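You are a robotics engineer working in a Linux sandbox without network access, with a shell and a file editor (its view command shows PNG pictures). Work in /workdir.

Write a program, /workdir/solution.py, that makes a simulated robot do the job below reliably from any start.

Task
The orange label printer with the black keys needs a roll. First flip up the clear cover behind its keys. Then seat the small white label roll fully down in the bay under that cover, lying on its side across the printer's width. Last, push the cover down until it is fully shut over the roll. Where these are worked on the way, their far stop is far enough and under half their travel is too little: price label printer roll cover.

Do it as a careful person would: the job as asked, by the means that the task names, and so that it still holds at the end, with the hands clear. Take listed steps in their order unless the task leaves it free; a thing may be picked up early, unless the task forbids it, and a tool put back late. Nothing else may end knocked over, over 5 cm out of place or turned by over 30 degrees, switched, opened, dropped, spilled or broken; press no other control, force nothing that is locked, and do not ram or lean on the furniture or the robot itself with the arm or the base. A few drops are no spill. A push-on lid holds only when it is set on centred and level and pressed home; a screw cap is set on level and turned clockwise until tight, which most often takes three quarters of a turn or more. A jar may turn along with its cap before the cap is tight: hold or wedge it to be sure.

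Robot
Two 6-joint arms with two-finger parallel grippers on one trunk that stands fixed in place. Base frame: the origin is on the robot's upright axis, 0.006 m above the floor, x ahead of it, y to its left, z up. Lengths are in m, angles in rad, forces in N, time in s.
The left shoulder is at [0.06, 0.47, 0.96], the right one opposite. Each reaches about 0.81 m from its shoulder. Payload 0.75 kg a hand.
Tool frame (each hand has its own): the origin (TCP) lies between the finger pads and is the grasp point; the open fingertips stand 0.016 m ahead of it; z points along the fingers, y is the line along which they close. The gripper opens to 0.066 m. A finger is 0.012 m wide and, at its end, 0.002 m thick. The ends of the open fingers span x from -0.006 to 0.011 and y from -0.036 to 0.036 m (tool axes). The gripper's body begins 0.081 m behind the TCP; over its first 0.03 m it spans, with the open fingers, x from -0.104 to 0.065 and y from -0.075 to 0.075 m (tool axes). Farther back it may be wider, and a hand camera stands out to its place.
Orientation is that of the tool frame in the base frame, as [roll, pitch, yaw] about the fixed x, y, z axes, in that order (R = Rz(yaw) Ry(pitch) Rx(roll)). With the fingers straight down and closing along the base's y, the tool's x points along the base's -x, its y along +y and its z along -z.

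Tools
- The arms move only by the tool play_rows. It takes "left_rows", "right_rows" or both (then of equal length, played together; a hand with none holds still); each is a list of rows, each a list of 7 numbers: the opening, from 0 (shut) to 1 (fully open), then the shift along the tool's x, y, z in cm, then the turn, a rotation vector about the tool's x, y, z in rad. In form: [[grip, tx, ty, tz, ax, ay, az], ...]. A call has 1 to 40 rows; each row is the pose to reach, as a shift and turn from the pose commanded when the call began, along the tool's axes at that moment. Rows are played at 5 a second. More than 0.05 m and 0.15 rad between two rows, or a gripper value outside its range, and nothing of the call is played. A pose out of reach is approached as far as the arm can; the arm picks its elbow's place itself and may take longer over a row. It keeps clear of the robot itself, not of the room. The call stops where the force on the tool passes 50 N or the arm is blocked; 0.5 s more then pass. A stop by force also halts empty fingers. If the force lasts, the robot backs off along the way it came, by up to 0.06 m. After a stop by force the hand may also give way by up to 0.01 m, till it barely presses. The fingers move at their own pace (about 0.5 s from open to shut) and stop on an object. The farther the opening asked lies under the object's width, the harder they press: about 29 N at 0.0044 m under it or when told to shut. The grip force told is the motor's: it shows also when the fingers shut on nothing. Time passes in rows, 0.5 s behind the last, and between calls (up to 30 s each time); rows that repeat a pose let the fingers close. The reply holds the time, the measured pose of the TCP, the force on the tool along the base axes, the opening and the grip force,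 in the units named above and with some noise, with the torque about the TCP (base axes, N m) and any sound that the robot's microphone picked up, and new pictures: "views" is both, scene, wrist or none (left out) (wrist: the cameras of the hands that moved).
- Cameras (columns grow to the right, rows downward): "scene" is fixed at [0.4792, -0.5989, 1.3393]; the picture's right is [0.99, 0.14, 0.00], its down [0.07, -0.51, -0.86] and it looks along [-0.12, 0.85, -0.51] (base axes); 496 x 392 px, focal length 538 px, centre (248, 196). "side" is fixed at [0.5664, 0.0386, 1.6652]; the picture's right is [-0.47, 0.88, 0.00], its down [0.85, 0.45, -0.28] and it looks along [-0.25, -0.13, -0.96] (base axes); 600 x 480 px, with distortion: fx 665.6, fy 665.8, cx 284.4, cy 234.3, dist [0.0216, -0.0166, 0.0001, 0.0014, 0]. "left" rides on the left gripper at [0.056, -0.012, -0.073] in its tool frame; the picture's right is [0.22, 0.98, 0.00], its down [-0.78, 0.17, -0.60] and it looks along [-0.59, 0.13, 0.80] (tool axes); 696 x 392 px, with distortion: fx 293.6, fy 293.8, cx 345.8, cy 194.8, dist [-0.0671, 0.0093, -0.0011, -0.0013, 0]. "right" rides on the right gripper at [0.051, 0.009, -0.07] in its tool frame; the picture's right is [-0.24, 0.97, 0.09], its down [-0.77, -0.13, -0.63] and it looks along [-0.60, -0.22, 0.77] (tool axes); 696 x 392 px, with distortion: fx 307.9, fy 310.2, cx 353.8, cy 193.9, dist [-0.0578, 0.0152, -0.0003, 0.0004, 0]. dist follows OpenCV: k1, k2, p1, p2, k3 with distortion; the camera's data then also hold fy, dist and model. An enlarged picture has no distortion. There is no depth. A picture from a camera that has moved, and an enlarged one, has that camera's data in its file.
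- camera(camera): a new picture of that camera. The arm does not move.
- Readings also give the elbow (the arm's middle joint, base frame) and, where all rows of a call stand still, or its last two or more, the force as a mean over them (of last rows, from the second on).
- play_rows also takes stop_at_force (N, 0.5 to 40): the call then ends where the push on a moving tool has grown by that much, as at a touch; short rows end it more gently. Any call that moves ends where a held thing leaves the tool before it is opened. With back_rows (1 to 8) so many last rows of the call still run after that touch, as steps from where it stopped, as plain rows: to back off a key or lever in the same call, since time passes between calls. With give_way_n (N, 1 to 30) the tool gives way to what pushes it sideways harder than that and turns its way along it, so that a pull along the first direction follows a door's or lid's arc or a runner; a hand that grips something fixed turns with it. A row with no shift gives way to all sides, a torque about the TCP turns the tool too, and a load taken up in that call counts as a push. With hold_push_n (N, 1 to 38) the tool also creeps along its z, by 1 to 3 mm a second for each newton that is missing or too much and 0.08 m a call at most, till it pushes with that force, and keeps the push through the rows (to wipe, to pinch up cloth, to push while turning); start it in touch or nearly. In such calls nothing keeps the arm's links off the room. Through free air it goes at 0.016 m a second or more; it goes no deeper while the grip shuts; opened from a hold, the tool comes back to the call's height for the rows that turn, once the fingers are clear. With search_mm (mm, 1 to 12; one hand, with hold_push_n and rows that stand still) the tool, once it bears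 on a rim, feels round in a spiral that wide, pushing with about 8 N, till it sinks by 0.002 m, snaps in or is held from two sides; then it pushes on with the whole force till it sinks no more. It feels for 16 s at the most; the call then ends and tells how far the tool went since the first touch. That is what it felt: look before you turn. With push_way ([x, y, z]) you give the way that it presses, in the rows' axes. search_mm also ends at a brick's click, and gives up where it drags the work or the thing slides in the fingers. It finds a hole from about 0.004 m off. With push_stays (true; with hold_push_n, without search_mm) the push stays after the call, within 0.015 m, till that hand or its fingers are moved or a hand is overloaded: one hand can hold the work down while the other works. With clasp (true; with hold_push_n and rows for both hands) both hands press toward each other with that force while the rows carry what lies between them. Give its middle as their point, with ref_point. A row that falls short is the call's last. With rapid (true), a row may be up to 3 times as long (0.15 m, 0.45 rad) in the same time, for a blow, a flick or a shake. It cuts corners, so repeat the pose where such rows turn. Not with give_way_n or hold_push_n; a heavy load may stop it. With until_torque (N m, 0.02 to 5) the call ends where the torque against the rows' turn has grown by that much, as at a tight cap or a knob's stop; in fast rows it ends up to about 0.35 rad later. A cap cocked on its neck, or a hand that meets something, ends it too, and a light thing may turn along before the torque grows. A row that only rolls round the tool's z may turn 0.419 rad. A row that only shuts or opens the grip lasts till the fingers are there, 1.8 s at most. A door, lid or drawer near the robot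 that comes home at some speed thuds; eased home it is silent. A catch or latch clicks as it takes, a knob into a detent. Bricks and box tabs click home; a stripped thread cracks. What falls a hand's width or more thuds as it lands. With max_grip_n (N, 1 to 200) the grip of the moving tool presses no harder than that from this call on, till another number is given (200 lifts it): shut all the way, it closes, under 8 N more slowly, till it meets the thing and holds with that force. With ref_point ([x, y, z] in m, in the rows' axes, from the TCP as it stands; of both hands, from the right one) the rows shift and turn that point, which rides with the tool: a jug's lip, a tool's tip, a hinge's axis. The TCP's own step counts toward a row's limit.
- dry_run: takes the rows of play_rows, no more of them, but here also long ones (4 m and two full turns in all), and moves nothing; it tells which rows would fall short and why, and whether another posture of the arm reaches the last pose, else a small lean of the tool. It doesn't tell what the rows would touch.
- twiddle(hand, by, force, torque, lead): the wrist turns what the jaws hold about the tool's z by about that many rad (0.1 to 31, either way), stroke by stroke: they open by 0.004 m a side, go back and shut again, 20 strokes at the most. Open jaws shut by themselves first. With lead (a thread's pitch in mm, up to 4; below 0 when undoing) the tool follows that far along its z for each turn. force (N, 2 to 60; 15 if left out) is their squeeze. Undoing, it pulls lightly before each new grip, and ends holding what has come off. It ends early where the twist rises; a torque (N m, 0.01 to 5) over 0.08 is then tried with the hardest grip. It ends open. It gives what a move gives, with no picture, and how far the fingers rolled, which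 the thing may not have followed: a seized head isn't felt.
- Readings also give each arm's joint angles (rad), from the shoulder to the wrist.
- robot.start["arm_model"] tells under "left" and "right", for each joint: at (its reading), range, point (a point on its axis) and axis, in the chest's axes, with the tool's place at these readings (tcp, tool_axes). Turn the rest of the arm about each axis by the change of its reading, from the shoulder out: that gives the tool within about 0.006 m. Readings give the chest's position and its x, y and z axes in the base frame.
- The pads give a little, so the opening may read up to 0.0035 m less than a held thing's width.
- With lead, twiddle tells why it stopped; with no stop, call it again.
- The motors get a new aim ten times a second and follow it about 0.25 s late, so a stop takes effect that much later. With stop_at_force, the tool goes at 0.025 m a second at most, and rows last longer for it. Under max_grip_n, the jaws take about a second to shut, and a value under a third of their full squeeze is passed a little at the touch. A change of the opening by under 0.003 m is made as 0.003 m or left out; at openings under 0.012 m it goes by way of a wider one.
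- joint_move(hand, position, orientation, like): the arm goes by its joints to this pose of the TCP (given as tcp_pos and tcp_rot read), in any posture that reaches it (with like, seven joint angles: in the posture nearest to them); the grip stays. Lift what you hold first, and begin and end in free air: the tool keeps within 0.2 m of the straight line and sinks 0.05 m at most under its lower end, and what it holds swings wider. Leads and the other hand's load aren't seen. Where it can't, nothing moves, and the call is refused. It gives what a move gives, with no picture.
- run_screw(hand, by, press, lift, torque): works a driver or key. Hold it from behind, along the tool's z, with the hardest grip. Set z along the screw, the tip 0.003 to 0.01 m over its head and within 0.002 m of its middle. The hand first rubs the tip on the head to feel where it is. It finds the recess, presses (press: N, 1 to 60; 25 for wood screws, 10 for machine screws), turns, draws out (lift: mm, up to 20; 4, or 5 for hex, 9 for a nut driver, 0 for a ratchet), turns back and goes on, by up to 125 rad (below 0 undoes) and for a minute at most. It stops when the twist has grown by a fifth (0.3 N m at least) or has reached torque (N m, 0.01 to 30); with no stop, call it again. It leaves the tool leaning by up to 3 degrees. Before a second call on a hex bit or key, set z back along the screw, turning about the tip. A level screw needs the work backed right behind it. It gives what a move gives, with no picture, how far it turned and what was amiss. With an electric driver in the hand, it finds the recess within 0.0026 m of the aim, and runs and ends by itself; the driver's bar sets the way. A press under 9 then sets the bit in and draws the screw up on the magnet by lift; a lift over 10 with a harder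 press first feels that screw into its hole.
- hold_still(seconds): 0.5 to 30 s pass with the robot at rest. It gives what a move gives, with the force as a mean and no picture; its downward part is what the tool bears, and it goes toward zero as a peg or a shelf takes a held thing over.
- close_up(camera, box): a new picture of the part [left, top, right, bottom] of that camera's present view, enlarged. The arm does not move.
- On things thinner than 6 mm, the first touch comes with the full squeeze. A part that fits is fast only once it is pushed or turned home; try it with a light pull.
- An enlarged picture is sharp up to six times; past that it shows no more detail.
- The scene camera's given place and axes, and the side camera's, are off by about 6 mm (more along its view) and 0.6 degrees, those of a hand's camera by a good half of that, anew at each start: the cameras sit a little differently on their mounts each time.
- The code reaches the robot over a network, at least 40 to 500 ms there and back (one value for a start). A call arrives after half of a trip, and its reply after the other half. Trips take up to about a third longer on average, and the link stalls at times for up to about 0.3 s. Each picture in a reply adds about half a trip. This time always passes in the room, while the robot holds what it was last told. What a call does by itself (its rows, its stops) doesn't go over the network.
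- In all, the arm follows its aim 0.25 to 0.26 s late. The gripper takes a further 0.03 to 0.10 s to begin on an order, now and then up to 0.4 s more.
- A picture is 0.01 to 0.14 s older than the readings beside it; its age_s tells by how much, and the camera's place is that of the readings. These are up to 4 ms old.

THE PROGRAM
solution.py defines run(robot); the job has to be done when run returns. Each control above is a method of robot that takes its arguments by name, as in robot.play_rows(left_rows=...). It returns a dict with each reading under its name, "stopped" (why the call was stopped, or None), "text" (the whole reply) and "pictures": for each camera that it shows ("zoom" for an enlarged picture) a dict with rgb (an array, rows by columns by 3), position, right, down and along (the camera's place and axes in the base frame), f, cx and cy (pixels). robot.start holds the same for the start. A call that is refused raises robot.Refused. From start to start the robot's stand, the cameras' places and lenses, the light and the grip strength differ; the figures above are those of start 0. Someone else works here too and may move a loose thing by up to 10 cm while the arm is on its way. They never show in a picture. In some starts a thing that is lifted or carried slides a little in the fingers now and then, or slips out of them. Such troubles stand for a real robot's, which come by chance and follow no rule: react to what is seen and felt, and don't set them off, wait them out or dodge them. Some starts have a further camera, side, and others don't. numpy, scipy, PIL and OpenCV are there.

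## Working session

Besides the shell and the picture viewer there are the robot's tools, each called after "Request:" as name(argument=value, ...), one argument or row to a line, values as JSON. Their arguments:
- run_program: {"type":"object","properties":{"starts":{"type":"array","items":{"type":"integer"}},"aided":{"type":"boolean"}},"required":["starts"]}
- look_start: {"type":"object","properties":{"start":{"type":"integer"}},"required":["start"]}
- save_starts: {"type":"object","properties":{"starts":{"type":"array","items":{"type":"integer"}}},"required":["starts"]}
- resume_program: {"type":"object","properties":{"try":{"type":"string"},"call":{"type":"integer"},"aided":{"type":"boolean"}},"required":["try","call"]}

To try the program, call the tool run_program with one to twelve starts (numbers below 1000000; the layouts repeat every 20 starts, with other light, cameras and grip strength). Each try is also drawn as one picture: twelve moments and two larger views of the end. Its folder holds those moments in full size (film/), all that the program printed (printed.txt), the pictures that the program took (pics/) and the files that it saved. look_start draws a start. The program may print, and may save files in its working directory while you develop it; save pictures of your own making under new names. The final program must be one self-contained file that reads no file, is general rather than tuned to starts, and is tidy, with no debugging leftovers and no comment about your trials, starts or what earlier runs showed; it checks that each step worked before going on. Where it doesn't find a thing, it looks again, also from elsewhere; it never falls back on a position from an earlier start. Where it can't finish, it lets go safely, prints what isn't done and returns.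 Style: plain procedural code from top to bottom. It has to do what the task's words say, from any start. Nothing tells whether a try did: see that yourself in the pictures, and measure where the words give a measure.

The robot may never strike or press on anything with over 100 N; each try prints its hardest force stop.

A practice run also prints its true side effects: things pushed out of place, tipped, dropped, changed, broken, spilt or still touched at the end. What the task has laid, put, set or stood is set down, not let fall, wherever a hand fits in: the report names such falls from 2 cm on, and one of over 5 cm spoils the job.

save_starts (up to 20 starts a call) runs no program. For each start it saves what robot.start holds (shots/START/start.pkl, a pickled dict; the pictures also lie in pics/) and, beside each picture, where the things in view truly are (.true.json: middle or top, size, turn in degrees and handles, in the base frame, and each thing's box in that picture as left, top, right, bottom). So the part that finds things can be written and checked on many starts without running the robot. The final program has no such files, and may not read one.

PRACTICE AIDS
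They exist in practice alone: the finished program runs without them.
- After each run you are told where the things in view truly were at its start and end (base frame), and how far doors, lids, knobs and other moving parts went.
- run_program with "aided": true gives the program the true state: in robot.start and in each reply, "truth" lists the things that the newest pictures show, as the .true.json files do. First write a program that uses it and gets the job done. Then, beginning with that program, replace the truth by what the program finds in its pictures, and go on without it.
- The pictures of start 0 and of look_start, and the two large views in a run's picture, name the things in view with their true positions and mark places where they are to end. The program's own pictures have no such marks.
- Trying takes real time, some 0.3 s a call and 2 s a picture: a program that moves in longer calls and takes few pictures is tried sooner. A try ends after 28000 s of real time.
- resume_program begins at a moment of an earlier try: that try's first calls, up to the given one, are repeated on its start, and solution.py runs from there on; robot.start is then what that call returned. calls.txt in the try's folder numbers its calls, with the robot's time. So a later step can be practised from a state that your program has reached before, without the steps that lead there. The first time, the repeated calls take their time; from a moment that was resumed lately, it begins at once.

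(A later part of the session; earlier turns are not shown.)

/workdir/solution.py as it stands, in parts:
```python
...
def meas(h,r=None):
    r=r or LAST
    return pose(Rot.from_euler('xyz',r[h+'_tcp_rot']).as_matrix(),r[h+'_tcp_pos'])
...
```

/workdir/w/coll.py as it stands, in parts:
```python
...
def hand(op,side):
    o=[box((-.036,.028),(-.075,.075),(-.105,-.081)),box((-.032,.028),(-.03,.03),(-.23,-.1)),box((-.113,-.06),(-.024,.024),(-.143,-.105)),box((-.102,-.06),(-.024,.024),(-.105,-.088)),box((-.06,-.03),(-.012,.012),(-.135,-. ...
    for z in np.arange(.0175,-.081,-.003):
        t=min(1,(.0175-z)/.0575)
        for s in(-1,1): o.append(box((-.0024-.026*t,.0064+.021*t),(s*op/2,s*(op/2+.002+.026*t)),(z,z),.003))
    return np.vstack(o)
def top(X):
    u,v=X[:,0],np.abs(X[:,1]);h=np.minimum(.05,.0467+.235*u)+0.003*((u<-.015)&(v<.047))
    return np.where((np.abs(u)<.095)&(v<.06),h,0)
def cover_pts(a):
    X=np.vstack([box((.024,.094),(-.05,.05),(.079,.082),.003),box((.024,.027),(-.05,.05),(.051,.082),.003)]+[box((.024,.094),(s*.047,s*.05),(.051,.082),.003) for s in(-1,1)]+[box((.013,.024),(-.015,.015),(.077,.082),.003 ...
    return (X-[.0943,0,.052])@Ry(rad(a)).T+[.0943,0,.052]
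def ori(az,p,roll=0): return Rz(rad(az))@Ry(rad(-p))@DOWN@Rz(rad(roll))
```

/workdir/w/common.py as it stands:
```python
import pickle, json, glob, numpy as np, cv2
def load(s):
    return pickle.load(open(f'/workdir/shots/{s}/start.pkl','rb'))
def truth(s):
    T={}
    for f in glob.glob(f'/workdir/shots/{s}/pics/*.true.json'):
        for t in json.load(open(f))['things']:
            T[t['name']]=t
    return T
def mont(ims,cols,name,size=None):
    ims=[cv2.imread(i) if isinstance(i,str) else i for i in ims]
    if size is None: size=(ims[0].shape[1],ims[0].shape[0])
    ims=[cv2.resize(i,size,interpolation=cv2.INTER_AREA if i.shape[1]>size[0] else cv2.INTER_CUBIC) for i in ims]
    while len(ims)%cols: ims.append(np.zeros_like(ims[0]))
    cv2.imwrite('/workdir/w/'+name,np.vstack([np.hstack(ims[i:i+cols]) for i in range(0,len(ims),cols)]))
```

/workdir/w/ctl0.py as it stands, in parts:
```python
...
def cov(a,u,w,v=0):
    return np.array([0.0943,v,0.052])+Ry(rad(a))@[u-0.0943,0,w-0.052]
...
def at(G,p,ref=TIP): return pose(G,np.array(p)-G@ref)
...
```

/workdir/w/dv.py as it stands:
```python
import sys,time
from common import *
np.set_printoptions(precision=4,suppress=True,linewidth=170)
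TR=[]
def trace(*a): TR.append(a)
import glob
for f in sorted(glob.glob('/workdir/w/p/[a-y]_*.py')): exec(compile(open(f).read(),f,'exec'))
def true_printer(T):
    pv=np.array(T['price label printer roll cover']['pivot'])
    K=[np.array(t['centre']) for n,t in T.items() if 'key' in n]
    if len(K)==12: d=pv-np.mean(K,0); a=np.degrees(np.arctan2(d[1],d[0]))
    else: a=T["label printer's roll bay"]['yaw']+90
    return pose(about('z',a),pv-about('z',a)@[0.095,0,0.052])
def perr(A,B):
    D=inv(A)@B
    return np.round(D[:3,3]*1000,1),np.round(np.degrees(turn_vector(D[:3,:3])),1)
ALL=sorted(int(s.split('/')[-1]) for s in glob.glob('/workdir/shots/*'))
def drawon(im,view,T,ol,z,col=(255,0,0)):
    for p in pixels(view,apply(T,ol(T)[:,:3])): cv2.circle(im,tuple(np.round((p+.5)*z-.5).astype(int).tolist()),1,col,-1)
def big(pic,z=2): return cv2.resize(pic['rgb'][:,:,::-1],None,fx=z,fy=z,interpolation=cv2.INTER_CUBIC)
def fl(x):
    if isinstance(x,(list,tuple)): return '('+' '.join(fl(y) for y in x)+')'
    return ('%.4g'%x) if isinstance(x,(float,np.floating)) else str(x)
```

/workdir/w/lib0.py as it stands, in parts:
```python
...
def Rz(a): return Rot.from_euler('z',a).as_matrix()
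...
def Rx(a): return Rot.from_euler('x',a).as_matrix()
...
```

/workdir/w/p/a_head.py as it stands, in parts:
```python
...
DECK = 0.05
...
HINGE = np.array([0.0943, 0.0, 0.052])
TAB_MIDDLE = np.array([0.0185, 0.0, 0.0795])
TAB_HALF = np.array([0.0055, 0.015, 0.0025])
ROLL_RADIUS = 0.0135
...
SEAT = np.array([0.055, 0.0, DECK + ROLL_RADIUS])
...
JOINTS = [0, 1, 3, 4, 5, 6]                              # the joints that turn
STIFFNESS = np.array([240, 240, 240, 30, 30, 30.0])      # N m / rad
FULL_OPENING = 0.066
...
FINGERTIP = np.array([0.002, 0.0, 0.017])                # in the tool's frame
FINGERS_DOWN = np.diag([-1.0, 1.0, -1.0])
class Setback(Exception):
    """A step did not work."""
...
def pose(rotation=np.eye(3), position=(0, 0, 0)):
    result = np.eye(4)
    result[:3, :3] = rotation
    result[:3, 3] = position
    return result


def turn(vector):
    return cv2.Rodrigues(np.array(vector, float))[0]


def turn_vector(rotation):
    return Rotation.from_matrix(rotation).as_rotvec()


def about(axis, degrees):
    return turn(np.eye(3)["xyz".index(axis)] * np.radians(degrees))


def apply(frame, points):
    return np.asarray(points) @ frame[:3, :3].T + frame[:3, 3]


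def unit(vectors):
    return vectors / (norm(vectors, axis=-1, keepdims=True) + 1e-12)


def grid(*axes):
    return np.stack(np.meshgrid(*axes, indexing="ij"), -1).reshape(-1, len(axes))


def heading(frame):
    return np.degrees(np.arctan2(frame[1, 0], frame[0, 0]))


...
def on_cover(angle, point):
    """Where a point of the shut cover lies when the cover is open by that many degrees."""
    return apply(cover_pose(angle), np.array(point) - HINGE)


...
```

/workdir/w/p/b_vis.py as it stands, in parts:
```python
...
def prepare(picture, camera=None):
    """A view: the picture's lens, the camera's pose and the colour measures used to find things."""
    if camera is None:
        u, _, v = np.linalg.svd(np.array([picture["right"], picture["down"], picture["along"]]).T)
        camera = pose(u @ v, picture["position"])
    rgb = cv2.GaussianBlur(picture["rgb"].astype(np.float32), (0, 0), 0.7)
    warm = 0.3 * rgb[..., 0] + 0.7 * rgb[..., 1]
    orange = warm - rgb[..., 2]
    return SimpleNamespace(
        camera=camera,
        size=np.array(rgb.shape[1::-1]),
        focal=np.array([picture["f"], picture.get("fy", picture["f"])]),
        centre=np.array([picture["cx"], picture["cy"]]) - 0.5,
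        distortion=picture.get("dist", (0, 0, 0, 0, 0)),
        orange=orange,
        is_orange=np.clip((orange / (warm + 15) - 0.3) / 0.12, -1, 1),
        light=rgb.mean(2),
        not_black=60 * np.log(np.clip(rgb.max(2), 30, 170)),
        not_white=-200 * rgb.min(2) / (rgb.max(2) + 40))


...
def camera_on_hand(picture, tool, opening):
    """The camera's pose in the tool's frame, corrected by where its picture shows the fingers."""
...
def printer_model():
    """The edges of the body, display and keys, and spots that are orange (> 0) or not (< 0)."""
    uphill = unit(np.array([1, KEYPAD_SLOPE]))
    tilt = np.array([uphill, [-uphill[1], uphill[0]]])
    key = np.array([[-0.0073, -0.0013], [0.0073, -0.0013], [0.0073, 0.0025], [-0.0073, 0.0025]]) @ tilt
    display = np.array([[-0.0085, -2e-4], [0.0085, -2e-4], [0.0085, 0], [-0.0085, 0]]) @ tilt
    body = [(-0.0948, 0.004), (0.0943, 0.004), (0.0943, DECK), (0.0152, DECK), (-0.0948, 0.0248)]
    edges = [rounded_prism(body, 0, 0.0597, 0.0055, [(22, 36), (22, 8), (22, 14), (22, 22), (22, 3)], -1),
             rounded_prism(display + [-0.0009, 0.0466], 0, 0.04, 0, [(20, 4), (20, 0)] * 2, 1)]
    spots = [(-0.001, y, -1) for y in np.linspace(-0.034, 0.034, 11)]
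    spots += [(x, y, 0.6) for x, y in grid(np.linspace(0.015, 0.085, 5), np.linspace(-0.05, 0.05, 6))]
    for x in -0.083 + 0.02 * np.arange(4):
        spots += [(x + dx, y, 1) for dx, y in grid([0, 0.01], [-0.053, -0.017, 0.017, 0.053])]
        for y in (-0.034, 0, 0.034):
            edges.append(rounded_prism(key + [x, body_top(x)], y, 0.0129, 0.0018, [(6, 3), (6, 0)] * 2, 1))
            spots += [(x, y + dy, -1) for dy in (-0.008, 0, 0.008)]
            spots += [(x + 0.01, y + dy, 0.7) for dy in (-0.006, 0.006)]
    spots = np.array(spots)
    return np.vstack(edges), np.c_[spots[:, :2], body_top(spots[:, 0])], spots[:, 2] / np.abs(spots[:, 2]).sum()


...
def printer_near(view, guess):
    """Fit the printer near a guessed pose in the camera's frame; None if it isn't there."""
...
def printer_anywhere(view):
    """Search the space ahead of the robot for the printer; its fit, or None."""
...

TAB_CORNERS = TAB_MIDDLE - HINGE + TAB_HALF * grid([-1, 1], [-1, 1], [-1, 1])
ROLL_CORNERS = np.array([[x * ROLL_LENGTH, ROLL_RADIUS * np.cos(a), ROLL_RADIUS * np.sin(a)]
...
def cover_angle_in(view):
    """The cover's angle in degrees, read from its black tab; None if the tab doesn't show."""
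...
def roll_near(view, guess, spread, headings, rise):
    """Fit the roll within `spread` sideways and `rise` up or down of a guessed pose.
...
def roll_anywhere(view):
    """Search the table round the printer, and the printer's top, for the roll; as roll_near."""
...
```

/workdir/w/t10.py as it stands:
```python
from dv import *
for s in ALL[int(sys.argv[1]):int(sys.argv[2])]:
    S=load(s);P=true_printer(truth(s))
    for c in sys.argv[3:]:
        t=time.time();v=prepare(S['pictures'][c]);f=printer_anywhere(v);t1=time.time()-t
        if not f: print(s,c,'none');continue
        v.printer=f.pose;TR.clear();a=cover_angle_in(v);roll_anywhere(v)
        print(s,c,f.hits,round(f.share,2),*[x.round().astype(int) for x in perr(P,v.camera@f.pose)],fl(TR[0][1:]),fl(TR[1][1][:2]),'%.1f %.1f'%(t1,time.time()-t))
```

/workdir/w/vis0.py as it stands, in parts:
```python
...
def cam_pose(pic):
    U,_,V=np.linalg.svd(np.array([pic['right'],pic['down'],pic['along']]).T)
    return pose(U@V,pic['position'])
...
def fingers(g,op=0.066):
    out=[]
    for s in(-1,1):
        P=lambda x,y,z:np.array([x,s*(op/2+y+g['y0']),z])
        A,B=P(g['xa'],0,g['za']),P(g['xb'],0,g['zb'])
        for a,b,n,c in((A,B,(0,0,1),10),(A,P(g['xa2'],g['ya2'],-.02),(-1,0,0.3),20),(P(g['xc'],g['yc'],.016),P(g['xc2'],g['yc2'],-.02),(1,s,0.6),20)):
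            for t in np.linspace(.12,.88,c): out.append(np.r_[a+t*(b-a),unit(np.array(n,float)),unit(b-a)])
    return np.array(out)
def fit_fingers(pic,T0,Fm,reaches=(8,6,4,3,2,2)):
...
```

View /workdir/w/a.png

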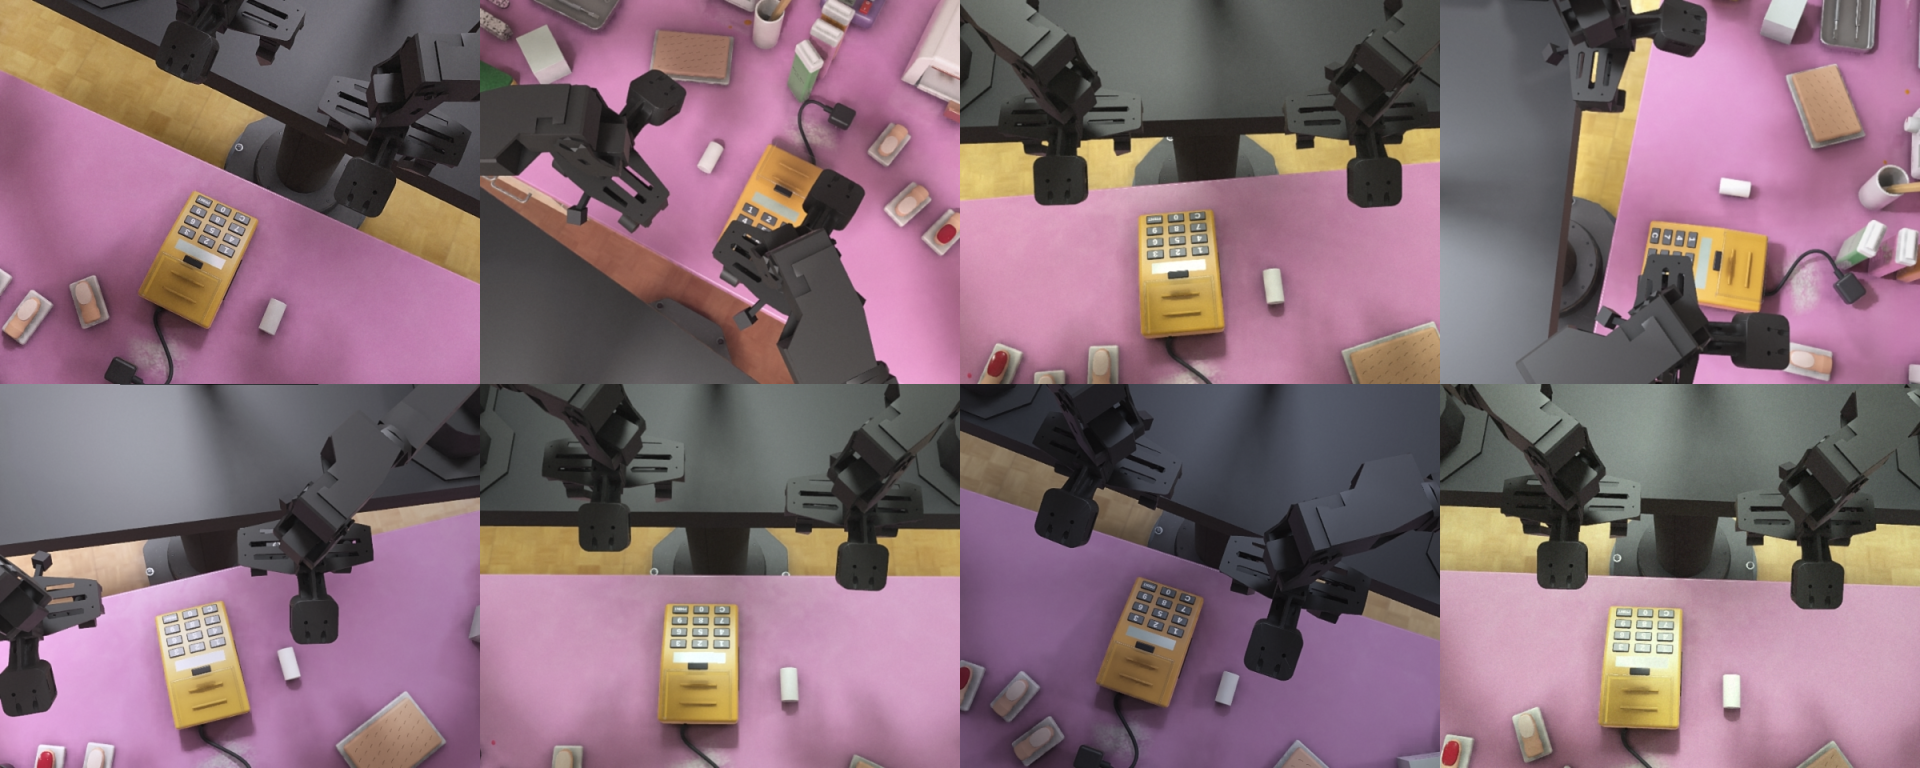

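```bash
cd /workdir/w && export OMP_NUM_THREADS=1; python - <<'E'
import re
s=open('p/a_head.py').read()
s=s.replace("[0.0185, 0.0, 0.0795]","[0.0183, 0.0, 0.0805]").replace("[0.0055, 0.015, 0.0025]","[0.0051, 0.0147, 0.0024]")
open('p/a_head.py','w').write(s)
s=open('p/b_vis.py').read()
s=s.replace("is_orange=np.clip((orange / (warm + 15) - 0.3) / 0.12, -1, 1),","is_orange=np.clip(orange / (warm + 15) / 0.25 - 1, -1, 1),")
s=s.replace("TAB_CORNERS = TAB_MIDDLE - HINGE + TAB_HALF * grid([-1, 1], [-1, 1], [-1, 1])","TAB_CORNERS = np.vstack([TAB_MIDDLE - HINGE + (TAB_HALF - 0.0011 * bevel) * grid([-1, 1], [-1, 1], [-1, 1])\n                         for bevel in 1 - np.eye(3)])")
s=s.replace("spots = [(-0.001, y, -1) for","spots = [(-0.001, y, -1.4) for").replace("(x, y + dy, -1)","(x, y + dy, -1.4)")
open('p/b_vis.py','w').write(s)
E
(python t10.py 0 20 scene left right side > o1.txt &  python t10.py 20 40 scene left right side > o2.txt; wait); cat o1.txt o2.txt > o.txt; grep -c none o.txt; grep none o.txt | tr '\n' ';'; echo; grep -v none o.txt | sed -E 's/^([0-9]+) (..)[a-z]* ([0-9]+) ([0-9.]+) \[[^]]*\] (\[[^]]*\]) \(([^)]*)\).*/\1\2 \3 \6/' | awk '$4>0.45' | tr '\n' '|'
```

```text
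19
0 left none;1 left none;1 side none;3 left none;6 side none;7 left none;8 left none;12 right none;13 right none;15 right none;20 scene none;125 left none;167 left none;1230 scene none;1230 left none;4293 left none;4293 right none;5314 left none;900398 scene none;
0sc 391 0.2 0.98 1|0ri 386 -0.1 0.96 1|0si 391 -0.4 0.99 1|1sc 382 -0.1 0.97 1|1ri 279 0 0.57 0.6|2sc 381 0.1 0.98 1|2ri 268 -0.1 0.94 0.98|2si 380 0 0.99 1|3sc 391 0.2 0.97 1|3si 380 -0.2 0.95 1|4sc 324 -0.5 0.92 0.95|4le 183 -0 0.92 1|4si 380 0 0.99 1|5sc 364 0 0.95 0.83|5le 336 0.1 0.91 0.95|5si 377 0.1 0.91 1|6sc 387 0.2 0.96 1|6le 335 0.1 0.83 0.85|7sc 357 -0.7 0.93 1|7ri 275 -0.3 0.96 1|7si 380 0.1 0.98 1|8sc 326 -0.8 0.96 1|8ri 319 -0.1 0.97 0.98|8si 354 0.2 0.97 1|9sc 263 -0.4 0.77 0.68|9le 230 0 0.98 1|9ri 311 -0.1 0.79 0.78|9si 391 0.2 0.95 1|10sc 278 0 0.92 1|10le 336 0 0.48 0.45|10si 372 0.2 0.97 1|11sc 351 0.4 0.96 1|11si 381 0.1 0.94 1|12sc 380 0.3 0.98 1|12si 380 -0.1 0.96 1|13sc 391 -0.2 0.97 1|13si 391 0.3 0.97 1|14sc 271 -0.7 0.66 0.58|14si 391 -0.4 0.97 1|15sc 316 0.6 0.9 1|15le 356 0.1 0.96 1|15si 386 -0 0.96 1|16sc 391 0.2 0.98 1|16ri 259 -0.1 0.66 0.72|16si 391 -0.2 0.96 1|17sc 387 0.1 0.98 1|17ri 240 0.1 0.5 0.5|17si 383 -2.4 0.96 1|18sc 349 -0.1 0.96 1|18si 371 -0.3 0.89 1|19sc 388 -0.1 0.97 1|19le 311 -0 0.76 0.77|19si 375 0.6 0.94 1|20ri 327 0.2 0.96 1|20si 361 -0.3 0.95 1|41sc 384 0 0.94 1|41si 372 1.2 0.88 1|62sc 356 -0 0.97 1|62ri 266 -0.1 0.71 0.8|62si 363 1.2 0.86 1|83sc 386 0.1 0.98 1|83si 380 -0.3 0.96 1|104sc 297 0.1 0.95 1|104le 241 -0.1 0.97 1|104ri 364 -0 0.66 0.67|104si 386 -0.6 0.99 1|125sc 378 -0.3 0.98 1|125ri 308 -0.1 0.95 1|125si 381 0.1 0.98 1|146sc 363 0.3 0.97 1|146si 354 -0.1 0.94 0.93|167sc 344 -0.2 0.96 1|167ri 276 -0.4 0.75 0.78|167si 382 -0.8 0.97 1|188sc 366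 0.1 0.94 1|188ri 317 -0.1 0.96 0.97|188si 338 -0.1 0.84 1|209sc 220 0.1 0.9 1|209si 351 -0.1 0.72 1|1230ri 296 0 0.99 1|1230si 340 0.2 0.97 1|2251sc 360 -0 0.98 1|2251ri 304 0 0.95 0.97|2251si 364 -0.7 0.9 1|3272sc 381 0.3 0.99 1|3272si 366 0.3 0.97 1|4293sc 314 -0.3 0.99 1|4293si 345 -0.4 0.94 1|5314sc 391 0.2 0.97 1|5314ri 258 0.1 0.97 1|5314si 328 -0.7 0.96 1|60335sc 391 0.2 0.99 1|60335le 367 0.1 0.53 0.52|60335ri 346 0.2 0.97 1|60335si 350 0.1 0.95 1|70356sc 391 0.3 0.99 1|70356ri 267 -0 0.84 0.87|70356si 371 -1 0.94 1|80377sc 286 -1.6 0.97 1|80377le 214 -0 0.97 1|80377ri 367 -0 0.82 0.83|80377si 362 -1.8 0.98 1|900398si 330 0.5 0.96 1|990419sc 303 -1 0.87 1|990419ri 294 -0 0.74 0.78|990419si 386 -0.9 0.9 1|
```

```bash
cd /workdir/w && export OMP_NUM_THREADS=1; cat > t13.py <<'E'
from coll import *
HR=hand(.03,1);HL=hand(0,-1);CV=cKDTree(np.vstack([cover_pts(a) for a in(0,10,20,30)]))
Ls=[]
for az,p,r,u,v in((-80,56,-20,.002,.03),(-80,56,-20,.002,.04),(-80,60,-30,.002,.04),(-90,56,-20,.002,.04),(-90,60,0,.002,.04),(-85,58,-20,.0,.04),(-75,60,-30,.002,.04),(-80,50,-30,.002,.04),(-80,50,-50,.002,.04),(-80,62,-20,.002,.04)):
    X=apply(at(ori(az,p,r),[u,v,.05]),HL);far=HL[:,2]<0
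    print((az,p,r,u,v),'cover %.0f'%(1000*CV.query(X)[0].min()),'table %.0f'%(1000*X[:,2].min()),'top %.0f'%(1000*(X[:,2]-top(X))[far].min()));Ls.append(cKDTree(X[far]))
for az,t,p,dp in((10,0,40,0),(0,0,40,0),(0,10,40,0),(0,15,40,0),(4,10,40,0),(0,10,30,0),(0,10,45,-10),(0,10,40,-10)):
    X=np.vstack([apply(at(Rz(rad(az))@Rx(rad(t))@ori(0,p+dp*a/30),cov(a,.0183,.0805),np.array([0,0,.011])),HR) for a in(0,15,30)])
    print((az,t,p,dp),[int(1000*L.query(X)[0].min()) for L in Ls])
E
python t13.py
```

```text
(-80, 56, -20, 0.002, 0.03) cover 5 table 46 top 1
(-80, 56, -20, 0.002, 0.04) cover 10 table 46 top 5
(-80, 60, -30, 0.002, 0.04) cover 11 table 44 top 4
(-90, 56, -20, 0.002, 0.04) cover 6 table 46 top 4
(-90, 60, 0, 0.002, 0.04) cover 9 table 36 top 2
(-85, 58, -20, 0.0, 0.04) cover 10 table 43 top 4
(-75, 60, -30, 0.002, 0.04) cover 12 table 44 top 4
(-80, 50, -30, 0.002, 0.04) cover 9 table 46 top 7
(-80, 50, -50, 0.002, 0.04) cover 10 table 46 top 7
(-80, 62, -20, 0.002, 0.04) cover 11 table 36 top 3
(10, 0, 40, 0) [4, 14, 17, 18, 10, 17, 12, 1, 0, 24]
(0, 0, 40, 0) [0, 2, 5, 6, 3, 7, 2, 0, 0, 11]
(0, 10, 40, 0) [3, 13, 16, 20, 16, 21, 12, 1, 2, 22]
(0, 15, 40, 0) [8, 18, 23, 26, 23, 26, 19, 5, 10, 28]
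(4, 10, 40, 0) [8, 18, 22, 24, 21, 26, 17, 4, 6, 27]
(0, 10, 30, 0) [7, 14, 18, 15, 17, 18, 14, 2, 1, 28]
(0, 10, 45, -10) [3, 13, 16, 19, 16, 21, 12, 1, 3, 22]
(0, 10, 40, -10) [3, 13, 18, 17, 17, 20, 13, 1, 2, 22]
```

```bash
cd /workdir/w && export OMP_NUM_THREADS=1; sed -i 's/^for az,p,r,u,v in.*/for az,p,r,u,v in((-80,56,-20,.002,.03),(-85,57,-15,0,.03),(-90,58,0,-.001,.03),(-85,60,0,-.001,.03),(-80,62,0,0,.03),(-80,62,10,0,.03),(-85,62,10,0,.03),(-85,65,13,0,.028),(-75,65,13,0,.028),(-80,64,-10,0,.03)):/; s/^for az,t,p,dp in.*/for az,t,p,dp in((10,0,40,0),(0,10,40,0),(0,15,40,0),(0,15,35,0),(0,20,35,0),(0,15,30,0),(3,15,35,0)):/' t13.py; python t13.py
```

```text
(-80, 56, -20, 0.002, 0.03) cover 5 table 46 top 1
(-85, 57, -15, 0, 0.03) cover 4 table 44 top 1
(-90, 58, 0, -0.001, 0.03) cover 7 table 39 top 1
(-85, 60, 0, -0.001, 0.03) cover 9 table 36 top 1
(-80, 62, 0, 0, 0.03) cover 11 table 32 top 0
(-80, 62, 10, 0, 0.03) cover 14 table 29 top 2
(-85, 62, 10, 0, 0.03) cover 11 table 29 top 1
(-85, 65, 13, 0, 0.028) cover 12 table 22 top 1
(-75, 65, 13, 0, 0.028) cover 17 table 22 top 1
(-80, 64, -10, 0, 0.03) cover 10 table 30 top -1
(10, 0, 40, 0) [4, 4, 1, 1, 3, 3, 5, 10, 5, 7]
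(0, 10, 40, 0) [3, 9, 2, 4, 6, 5, 9, 14, 7, 15]
(0, 15, 40, 0) [8, 16, 7, 9, 11, 11, 14, 19, 12, 22]
(0, 15, 35, 0) [10, 14, 8, 10, 12, 13, 16, 21, 14, 23]
(0, 20, 35, 0) [18, 22, 15, 17, 19, 19, 22, 22, 20, 26]
(0, 15, 30, 0) [14, 13, 9, 12, 15, 14, 18, 21, 16, 24]
(3, 15, 35, 0) [13, 16, 12, 14, 16, 17, 20, 21, 17, 25]
```

```bash
cd /workdir/w/p && cat > c_arm.py <<'E'
# ---------------------------------------------------------------- the arms
# A joint only moves once its aim leads it by `high` (or trails it by `low`), because of friction
# and sag. `shift` and `twist` correct the tool's reading by what the hand's camera last saw.

def kinematics(arm, joints):
    """The tool's pose in the base frame at these joint angles, and the Jacobian."""
    model = arm.model
    frame = pose(position=arm.chest)
    axes = []
    for joint, angle in zip(JOINTS, joints):
        axis, point = unit(np.array(model["axis"][joint])), np.array(model["point"][joint])
        axes.append((frame[:3, :3] @ axis, apply(frame, point)))
        rotation = turn(axis * (angle - model["at"][joint]))
        frame = frame @ pose(rotation, point - rotation @ point)
    tool = frame @ pose(nearest_rotation(model["tool_axes"]), model["tcp"])
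    axes, points = np.array(axes).transpose(1, 0, 2)
    return tool, np.c_[np.cross(axes, tool[:3, 3] - points), axes].T


def solve_joints(arm, target, joints):
    """The joint angles near the given ones that bring the tool to a pose in the base frame."""
    for _ in range(50):
        tool, jacobian = kinematics(arm, joints)
        error = np.r_[target[:3, 3] - tool[:3, 3], turn_vector(target[:3, :3] @ tool[:3, :3].T)]
        if np.abs(error).max() < 1e-5:
            break
        step = np.linalg.solve(jacobian.T @ jacobian + 1e-5 * np.eye(6), jacobian.T @ error)
        joints = joints + step * min(1, 0.3 / np.abs(step).max())
    return joints


def take_readings(job, reply):
    for arm in job.arms:
        rotation = Rotation.from_euler("xyz", reply[arm.name + "_tcp_rot"]).as_matrix()
        arm.reading = pose(rotation, reply[arm.name + "_tcp_pos"])
        arm.joints = solve_joints(arm, arm.reading, np.array(reply[arm.name + "_joint angles"])[JOINTS])
        arm.opening = reply[arm.name + "_opening"]


def tool_pose(job, arm):
    """Where the tool is, as well as is known."""
    return inv(job.printer) @ pose(position=arm.shift) @ arm.reading @ pose(arm.twist)


def reading_for(job, arm, tool):
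    """What the arm has to read for the tool to be at that pose."""
    return pose(position=-arm.shift) @ job.printer @ tool @ pose(arm.twist.T)


def steps_between(start, end, pace):
    """Poses after start up to end, at most `pace` metres and five times that in radians apart."""
    shift, rotation = end[:3, 3] - start[:3, 3], turn_vector(end[:3, :3] @ start[:3, :3].T)
    count = int(max(norm(shift), norm(rotation) / 5) / pace) + 1
    return [pose(turn(part * rotation) @ start[:3, :3], start[:3, 3] + part * shift)
            for part in np.arange(1, count + 1) / count]


def play(job, arm, aims):
    """Command these poses (base frame) one after the other, with the arm's present grip."""
    aims = [step for start, end in zip([arm.aim] + aims, aims) for step in steps_between(start, end, 0.028)]
    for first in range(0, len(aims), 40):
        batch = aims[first:first + 40]
        moves = [inv(arm.aim) @ aim for aim in batch]
        rows = [np.r_[arm.grip / FULL_OPENING, 100 * m[:3, 3], turn_vector(m[:3, :3])].tolist() for m in moves]
        reply = job.robot.play_rows(**{arm.name + "_rows": rows})
        take_readings(job, reply)
        arm.aim = batch[-1]
        if reply["stopped"]:
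            for each in job.arms:    # a stop makes both arms hold where they are, sag included
                each.aim = each.reading
                each.low, each.high = (each.low - each.high) / 2, (each.high - each.low) / 2
            raise Setback(reply["stopped"])


def move(job, arm, *goals, pace=0.02, touching=False):
    """Take the tool through the goals in straight lines, leading each joint past its friction."""
    path = [arm.reading]
    for goal in goals:
        path += steps_between(path[-1], reading_for(job, arm, goal), pace)
    path[-1:] = steps_between(path[-2], path[-1], pace / 3)
    joints = turned_at = arm.joints
    lead = np.clip(solve_joints(arm, arm.aim, joints) - joints, arm.low, arm.high)
    way = np.zeros(6)
    aims = []
    for target in path[1:]:
        previous, joints = joints, solve_joints(arm, target, joints)
        moving = (np.abs(joints - turned_at) > 0.001) | ((joints - turned_at) * way > 0)
        way = np.where(moving, np.sign(joints - turned_at), way)
        turned_at = np.where(moving, joints, turned_at)
        needed = np.select([way > 0, way < 0], [arm.high, arm.low], lead)
        if np.abs(needed - lead)[:3].max() > 0.01:
            aims.append(previous + needed)
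        lead = needed
        aims.append(joints + lead)
    play(job, arm, [kinematics(arm, aim)[0] for aim in aims + aims[-1:]])
    if not touching:
        short = 0.7 * np.clip(joints - arm.joints, -0.012, 0.012)
        arm.high = np.maximum(arm.high + short * (way > 0), arm.low)
        arm.low = np.minimum(arm.low + short * (way < 0), arm.high)
    trace_move(job, arm, goals[-1], way, aims[-1] - arm.joints)  #DEV


def distance_to(job, arm, goal):
    return norm(tool_pose(job, arm)[:3, 3] - goal[:3, 3])


def settle(job, arm, goal, within, pace=0.008):
    """Move to the goal, and correct until the tool is that near to it."""
    for _ in range(4):
        move(job, arm, goal, pace=pace)
        if distance_to(job, arm, goal) < within:
            break


def press(job, arm, force):
    """Bear straight down with the fingertips, building up to about that many newtons."""
    tool, jacobian = kinematics(arm, arm.joints)
    push = np.array([0, 0, -force])
    give = jacobian.T @ np.r_[push, np.cross(tool[:3, :3] @ FINGERTIP, push)] / STIFFNESS
    slack = arm.joints + (arm.low + arm.high) / 2
    play(job, arm, [kinematics(arm, slack + part * give)[0] for part in np.linspace(0.1, 1, 10)])
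    trace_move(job, arm, inv(job.printer) @ pose(position=arm.shift) @ tool, np.zeros(6), give)  #DEV


def set_grip(job, arm, width):
    arm.grip = width
    play(job, arm, [arm.aim] * 3)
    trace("grip", arm.name, width, arm.opening)  #DEV


def hand_rotation(yaw, pitch, lean=0):
    """Fingers down, pitched to point toward the heading `yaw`, then leant about that heading."""
    return about("z", yaw) @ about("x", lean) @ about("y", -pitch) @ FINGERS_DOWN


def hand_at(rotation, place, part=FINGERTIP):
    """The tool's pose that brings a part of the hand to a place."""
    return pose(rotation, np.array(place) - rotation @ part)


def shifted(tool, x=0.0, y=0.0, z=0.0):
    return pose(position=(x, y, z)) @ tool


def backed_off(tool, distance):
    return tool @ pose(position=(0, 0, -distance))


E
cat > d_look.py <<'E'
# ---------------------------------------------------------------- looking

def look(job, arm):
    """A view from the hand's camera, with the printer where it is believed to be."""
    picture = job.robot.camera(camera=arm.name)["pictures"][arm.name]
    view = prepare(picture, job.printer @ tool_pose(job, arm) @ arm.mount)
    view.printer = inv(view.camera) @ job.printer
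    trace_view(view)  #DEV
    return view


def sight(job, arm):
    """Correct the tool's reading by where the hand's camera sees the printer; gives the view."""
    view = look(job, arm)
    fit = printer_near(view, view.printer)
    if fit is None:
        raise Setback("the hand's camera does not show the printer")
    tool = job.printer @ inv(fit.pose) @ inv(arm.mount)
    shift, twist = tool[:3, 3] - arm.reading[:3, 3], arm.reading[:3, :3].T @ tool[:3, :3]
    trace("  sight", arm.name, fit.hits, round(fit.share, 2), np.round((shift - arm.shift) * 1000, 1), np.round(shift * 1000), np.round(np.degrees(turn_vector(twist)), 1))  #DEV
    if norm(shift) > 0.07 or norm(turn_vector(twist)) > 0.22:
        raise Setback("the printer has moved")
    arm.shift, arm.twist, view.printer = shift, twist, fit.pose
    return view


def approach(job, arm, goal, within):
    """Go to the goal and check by camera that the tool is that near to it."""
    for _ in range(3):
        move(job, arm, goal)
        view = sight(job, arm)
        if distance_to(job, arm, goal) < within:
            break
    return view


def views_of_printer(job):
    """One after the other, new views from all cameras that show the printer, the fixed ones first."""
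    for camera in ("scene", "side", "left", "right"):
        if camera in job.robot.start["pictures"]:
            view = prepare(job.robot.camera(camera=camera)["pictures"][camera])
            fit = printer_anywhere(view)
            if fit:
                view.printer = fit.pose
                yield view


def find_printer(job):
    """Set the printer's pose in the base frame; the hands move aside if no camera shows it."""
    for aside, yaw in ((0.3, 50), (0.15, 10), (0.35, 25), (None, None)):
        for view in views_of_printer(job):
            found = view.camera @ view.printer
            job.printer = pose(about("z", heading(found)), found[:3, 3])
            trace("printer", job.printer[:3, 3], heading(job.printer))  #DEV
            return
        if aside:
            for arm in job.arms:
                lookout = pose(hand_rotation(-arm.side * yaw, 10), [0.25, arm.side * aside, 1.08])
                move(job, arm, inv(job.printer) @ lookout)
    raise Setback("the printer was not found")


def lookout(arm):
    """The hand's resting pose, clear of the work, with the printer and its cover in view."""
    return hand_at(hand_rotation(-45 * arm.side, 22), [-0.08, 0.16 * arm.side, 0.2])


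def survey(job, arm):
    """A view of the printer from the hand's resting pose."""
    arm.grip = FULL_OPENING
    try:
        return approach(job, arm, lookout(arm), 0.015)
    except Setback:
        find_printer(job)
        return approach(job, arm, lookout(arm), 0.015)


def cover_angle(job):
    """The cover's angle in degrees, from the first camera that shows its tab."""
    for views in ((survey(job, arm) for arm in (job.right, job.left)), views_of_printer(job)):
        for view in views:
            angle = cover_angle_in(view)
            if angle is not None:
                return angle
    raise Setback("the cover's tab was not found")


def find_roll(job):
    """The roll's pose, from the first camera that shows it clearly, or else from the best one."""
    found = []
    for views in ((survey(job, arm) for arm in (job.left, job.right)), views_of_printer(job)):
        for view in views:
            found.append(roll_anywhere(view))
            if found[-1][0] > 0.8:
                return found[-1][1]
    score, roll = max(found, key=lambda entry: entry[0])
    if score < 0.6:
        raise Setback("the roll was not found")
    return roll


E
cat > e_task.py <<'E'
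# ---------------------------------------------------------------- the cover

def unlatch_cover(job, angle):
    """Lift the cover out of its catch by the tab, while the left hand holds the printer down."""
    left, right = job.left, job.right
    pads = np.array([0.0005, 0, 0.0115])
    pinching = hand_rotation(0, 35, 17)
    at_tab = hand_at(pinching, on_cover(angle, TAB_MIDDLE), pads)
    right.grip = 0.046
    approach(job, right, shifted(at_tab, x=-0.07, z=0.05), 0.03)
    approach(job, right, shifted(at_tab, x=-0.024, z=0.012), 0.005)
    settle(job, right, at_tab, 0.0015)
    set_grip(job, right, 0)
    trace_tab(job, right)  #DEV
    if abs(right.opening - 2 * TAB_HALF[1]) > 0.004:
        raise Setback("the fingers missed the cover's tab")

    holding = hand_rotation(-85, 58) @ about("z", -8)
    way_in = [hand_at(holding, [0, y, z]) for y, z in ((0.16, 0.14), (0.09, 0.09), (0.055, 0.064))]
    left.grip = 0
    for tool, within in zip(way_in, (0.04, 0.015, 0.005)):
        approach(job, left, tool, within)
    move(job, left, hand_at(holding, [0, 0.03, 0.052]), pace=0.008, touching=True)
    press(job, left, 27)

    pads = apply(inv(tool_pose(job, right)), on_cover(angle, TAB_MIDDLE))
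    for a in range(3, 34, 3):  #DEV
        move(job, right, hand_at(pinching, on_cover(angle + a, TAB_MIDDLE), pads), pace=0.004, touching=True)  #DEV
    trace_tab(job, right)  #DEV
    move(job, left, *way_in[::-1], lookout(left))
    set_grip(job, right, 0.046)
    move(job, right, shifted(tool_pose(job, right), x=-0.04, z=0.03), lookout(right))


def swing_cover_up(job, angle, beyond):
    """Push the unlatched cover to its far stop, with the shut fingers under its front rim."""
    right = job.right
    rim = [0.0255, -0.01, 0.051]
    finger_back = np.array([-0.0076, 0, 0.003])
    first = hand_at(hand_rotation(15, 35), on_cover(max(angle, 30), rim), finger_back)
    approach(job, right, hand_at(hand_rotation(15, 30), [-0.03, -0.01, 0.11]), 0.01)
    set_grip(job, right, 0)
    move(job, right, shifted(first, x=-0.03))
    arc = [hand_at(hand_rotation(20, 25 + 0.25 * a), on_cover(a, rim), finger_back)
           for a in np.linspace(max(angle, 30), 90 + beyond, 8)]
    move(job, right, *arc, pace=0.006, touching=True)
    trace_tab(job, right)  #DEV
    clear = shifted(tool_pose(job, right), x=-0.04, z=-0.005)
    move(job, right, clear, pace=0.01)
    move(job, right, shifted(clear, x=-0.04, z=0.04), lookout(right))


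def push_cover_down(job, angle, deeper):
    """Draw the cover forward with the shut fingers laid over its tab, and press it home."""
    right = job.right
    arc = [hand_at(hand_rotation(40, 33 + a / 8), on_cover(a, [0.024 + deeper, 0.004, 0.086 + 0.008 * a / 90]))
           for a in np.linspace(angle, 0, 12)]
    arc[-1] = hand_at(arc[-1][:3, :3], [0.028, 0, 0.088])
    approach(job, right, hand_at(hand_rotation(40, 20), [-0.01, -0.04, 0.165]), 0.015)
    set_grip(job, right, 0)
    over = shifted(arc[0], z=0.165 - arc[0][2, 3])
    move(job, right, over, shifted(arc[0], z=0.018))
    trace_tab(job, right)  #DEV
    for tool in arc:  #DEV
        move(job, right, tool, pace=0.006, touching=True)  #DEV
    for force in (6, 10, 14, 18):  #DEV
        press(job, right, force)  #DEV
    press(job, right, 24)
    move(job, right, shifted(tool_pose(job, right), z=0.05), lookout(right))


def open_cover(job):
    for beyond in (1, 1, 4, 7, 10):
        angle = cover_angle(job)
        if angle > 86:
            return
        if angle < 20:
            unlatch_cover(job, max(angle, 0))
        else:
            swing_cover_up(job, angle, beyond)
    raise Setback("the cover does not open")


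def shut_cover(job):
    for deeper in (0, 0.004, 0.008):
        angle = cover_angle(job)
        if angle < 1:
            return
        push_cover_down(job, angle, deeper)
    raise Setback("the cover does not shut")


# ---------------------------------------------------------------- the roll

def grasp_pose(roll, pitch, lean, depth):
    """The tool's pose on the roll, with the fingertips reaching `depth` past its axis."""
    rotation = hand_rotation(heading(roll), pitch, lean)
    along = 0.0177 - (depth - 0.0054 * np.sin(np.radians(pitch))) / np.cos(np.radians(pitch))
    return hand_at(rotation, roll[:3, 3], np.array([0.001, 0, along]))


def refit_roll(job, arm, roll, spread):
    view = look(job, arm)
    score, found = roll_near(view, roll, spread, (-10, 0, 10), spread / 2)
    trace("  roll", round(score, 2), np.round((found[:3, 3] - roll[:3, 3]) * 1000, 1), np.round(found[:3, 3] * 1000, 1), np.round(np.degrees(turn_vector(found[:3, :3])), 1))  #DEV
    view.roll = found  #DEV
    if score < 0.45:
        raise Setback("the roll is not where it was")
    return found


def pick_roll(job, roll):
    arm = job.left
    if not -135 < heading(roll) <= 45:
        roll = roll @ pose(about("z", 180))
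    pitch, lean, depth = 42, 0, 0.009
    for back, spread in ((0.08, 0.03), (0.03, 0.012)):
        move(job, arm, backed_off(grasp_pose(roll, pitch, lean, depth), back))
        roll = refit_roll(job, arm, roll, spread)
    arm.grip = 0.05
    settle(job, arm, grasp_pose(roll, pitch, lean, depth), 0.002)
    roll = refit_roll(job, arm, roll, 0.006)
    if distance_to(job, arm, grasp_pose(roll, pitch, lean, depth)) > 0.002:
        settle(job, arm, grasp_pose(roll, pitch, lean, depth), 0.002)
    set_grip(job, arm, 0)
    if abs(arm.opening - 2 * ROLL_RADIUS) > 0.004:
        raise Setback("the fingers missed the roll")
    held = inv(tool_pose(job, arm)) @ roll
    held[1, 3] = 0
    move(job, arm, shifted(tool_pose(job, arm), z=0.03), pace=0.01)
    return arm, held


def check_hold(job, arm, held):
    tool = tool_pose(job, arm)
    held = inv(tool) @ refit_roll(job, arm, tool @ held, 0.009)
    trace("  held", np.round(held[:3, 3] * 1000, 1), np.round(held[:3, 0], 3), arm.opening)  #DEV
    return held


def seat_pose(held, lean):
    pitch = np.degrees(np.arctan2(held[2, 0], -held[0, 0]))
    tool = hand_at(hand_rotation(-90, pitch, lean), SEAT + [0.001, 0, 0], held[:3, 3] * [1, 0, 1])
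    tips = apply(tool, grid([-0.0024, 0.0064], [-0.0185, 0.0185], [0.0177]))
    return shifted(tool, z=max(0.002, DECK + 0.0045 - tips[:, 2].min()))


def seat_roll(job, arm, held):
    lean = 25
    held = check_hold(job, arm, held)
    over = seat_pose(held, lean)
    here = tool_pose(job, arm)
    move(job, arm, pose(over[:3, :3], here[:3, 3] + [0, 0, 0.02]))
    sight(job, arm)
    move(job, arm, shifted(over, y=0.11, z=0.025))
    approach(job, arm, shifted(over, x=-0.012, y=0.07, z=0.025), 0.01)
    approach(job, arm, shifted(over, x=-0.008, y=0.012, z=0.016), 0.004)
    held = check_hold(job, arm, held)
    settle(job, arm, seat_pose(held, lean), 0.002, pace=0.005)
    sight(job, arm)  #DEV
    set_grip(job, arm, 0.033)
    arm.grip = 0.038
    move(job, arm, backed_off(tool_pose(job, arm), 0.04), pace=0.008)
    move(job, arm, shifted(tool_pose(job, arm), x=-0.04, z=0.04), lookout(arm))


def is_seated(roll):
    off = np.abs(roll[:3, 3] - SEAT)
    return bool((off < [0.0045, 0.008, 0.003]).all() and abs(roll[1, 0]) > np.cos(np.radians(8)))


def load_roll(job):
    for _ in range(2):
        roll = find_roll(job)
        if is_seated(roll):
            return
        seat_roll(job, *pick_roll(job, roll))


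# ---------------------------------------------------------------- the job

def get_ready(robot):
    start = robot.start
    arms = [SimpleNamespace(name=name, side=side, model=start["arm_model"][name], chest=start["chest position"],
                            grip=FULL_OPENING, shift=np.zeros(3), twist=np.eye(3),
                            low=np.array([-4, -40, -14, -6, -6, -4]) / 1000,
                            high=np.array([4, -4, 5, 3, 3, 4]) / 1000)
            for name, side in (("left", 1), ("right", -1))]
    job = SimpleNamespace(robot=robot, arms=arms, left=arms[0], right=arms[1], printer=pose())
    take_readings(job, start)
    for arm in arms:
        arm.mount = camera_on_hand(start["pictures"][arm.name], arm.reading, arm.opening)
    for arm in arms:
        arm.aim = pose(hand_rotation(-30 * arm.side, 10), [0.27, 0.22 * arm.side, 1.08])
        take_readings(job, robot.joint_move(
            hand=arm.name, position=arm.aim[:3, 3].tolist(),
            orientation=Rotation.from_matrix(arm.aim[:3, :3]).as_euler("xyz").tolist()))
    return job


def run(robot):
    job = get_ready(robot)
    find_printer(job)
    survey(job, job.left)
    open_cover(job)
    load_roll(job)
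    shut_cover(job)
E
cat > z_dev.py <<'E'


# ---- DEV wrapper
import pickle, sys, traceback
np.set_printoptions(precision=4, suppress=True, linewidth=170)
_OUT = []; _LOG = []; _S = SimpleNamespace(last=None, n=0)
def _fl(x):
    if isinstance(x,(list,tuple,np.ndarray)): return '('+' '.join(_fl(y) for y in x)+')'
    return ('%.4g'%(x+0.0)) if isinstance(x,(float,np.floating)) else str(x)
def trace(*a): _OUT.append('%3d '%_S.n+' '.join(_fl(x) for x in a))
def trace_move(job, arm, goal, way, lead):
    r = _S.last; T = tool_pose(job, arm)
    trace(sys._getframe(2).f_code.co_name[:7] + '/' + sys._getframe(1).f_code.co_name[:1], arm.name[0], 't', r['t'], 'tip', np.round(apply(T, FINGERTIP)*1000), 'err', np.round((T[:3,3]-goal[:3,3])*1000,1), ''.join('-0+'[int(x)+1] for x in way), np.round(lead*1000), 'F', np.round(r[arm.name+'_wrist_force']), arm.opening)
def trace_view(view): _LOG[-1]['view'] = view
def trace_tab(job, arm):
    look(job, arm)
class _Robot:
    def __init__(s, robot): s._r = robot; s.start = robot.start; s.Refused = robot.Refused
    def __getattr__(s, name):
        def call(**kw):
            r = getattr(s._r, name)(**kw); _S.n += 1
            _LOG.append(dict(n=_S.n, name=name, kw=kw, r=dict(r)))
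            if 't' in r: _S.last = r
            odd = [l for l in r['text'].split('\n') if l and not l.startswith(('t:','left_','right_','chest','left joints','right joints','picture'))]
            if odd and name != 'camera': trace('   >>', *odd)
            t = r.get('truth')
            if t:
                T = {x['name']: x for x in (t['things'] if isinstance(t, dict) else t)}
                c = T.get('price label printer roll cover'); k = T.get('label roll')
                now = (c and (c['now'], c['pivot']), k and k.get('centre'))
                if now != getattr(_S, 'truth', None) and name == 'camera': _S.truth = now; trace('      true', now)
            return r
        return call
_run = run
def run(robot):
    _LOG.append(dict(n=0, name='start', kw={}, r=dict(robot.start)))
    try:
        _run(_Robot(robot))
    except Exception:
        trace(traceback.format_exc()); print(traceback.format_exc()[-300:])
    finally:
        open('out.txt', 'w').write('\n'.join(_OUT) + '\n')
        for e in _LOG:
            if 'view' in e: e['view'] = {k: v for k, v in vars(e['view']).items() if np.size(v) < 100}
        pickle.dump(_LOG, open('log.pkl', 'wb'))
E
python - <<'E'
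s=open('a_head.py').read()
s=s.replace('''def about(axis''','''def nearest_rotation(axes):
    u, _, v = np.linalg.svd(np.array(axes, float).T)
    return u @ v


def about(axis''')
open('a_head.py','w').write(s)
s=open('b_vis.py').read()
s=s.replace('''        u, _, v = np.linalg.svd(np.array([picture["right"], picture["down"], picture["along"]]).T)
        camera = pose(u @ v, picture["position"])''','''        camera = pose(nearest_rotation([picture[axis] for axis in ("right", "down", "along")]), picture["position"])''')
open('b_vis.py','w').write(s)
E
cd .. && cat > mkdev.sh <<'E'
#!/bin/bash
cd /workdir/w/p; cat [a-z]_*.py > ../../solution.py; python -m py_compile ../../solution.py; rm -rf ../../__pycache__
E
cat > mkfinal.sh <<'E'
#!/bin/bash
cd /workdir/w/p; cat [a-y]_*.py | grep -v '#DEV' > ../../solution.py; python -m py_compile ../../solution.py; rm -rf ../../__pycache__
E
chmod +x mk*.sh; ./mkdev.sh; cat > t14.py <<'E'
import vis0
from dv import *
D=[]
for s in ALL[:20]:
    S=load(s)
    for h in('left','right'):
        T=vis0.meas(h,S);p=S['pictures'][h]
        a=camera_on_hand(p,T,S[h+'_opening']);b=inv(vis0.fit_fingers(p,inv(vis0.cam_pose(p))@T,vis0.fingers(vis0.FG,S[h+'_opening']))['T'])
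        D.append(np.r_[(apply(a@inv(b),FINGERTIP)-FINGERTIP)*1000,perr(a,b)[1]])
D=np.array(D);print(D.mean(0),D.std(0),np.abs(D).max(0),sep='\n');print([k for k in S])
E
python t14.py
```

```text
[-0.0038 -0.0029  0.0064  0.     -0.0125  0.    ]
[0.02   0.0067 0.0145 0.0447 0.0399 0.    ]
[0.0779 0.0255 0.0426 0.2    0.1    0.    ]
['stopped', 'text', 't', 'left_tcp_pos', 'left_tcp_rot', 'left_wrist_force', 'left_wrist_torque', 'left_opening', 'left_gripper_force', 'left_joint angles', 'left_elbow', 'right_tcp_pos', 'right_tcp_rot', 'right_wrist_force', 'right_wrist_torque', 'right_opening', 'right_gripper_force', 'right_joint angles', 'right_elbow', 'chest position', 'chest axes', 'pictures', 'arm_model']
```

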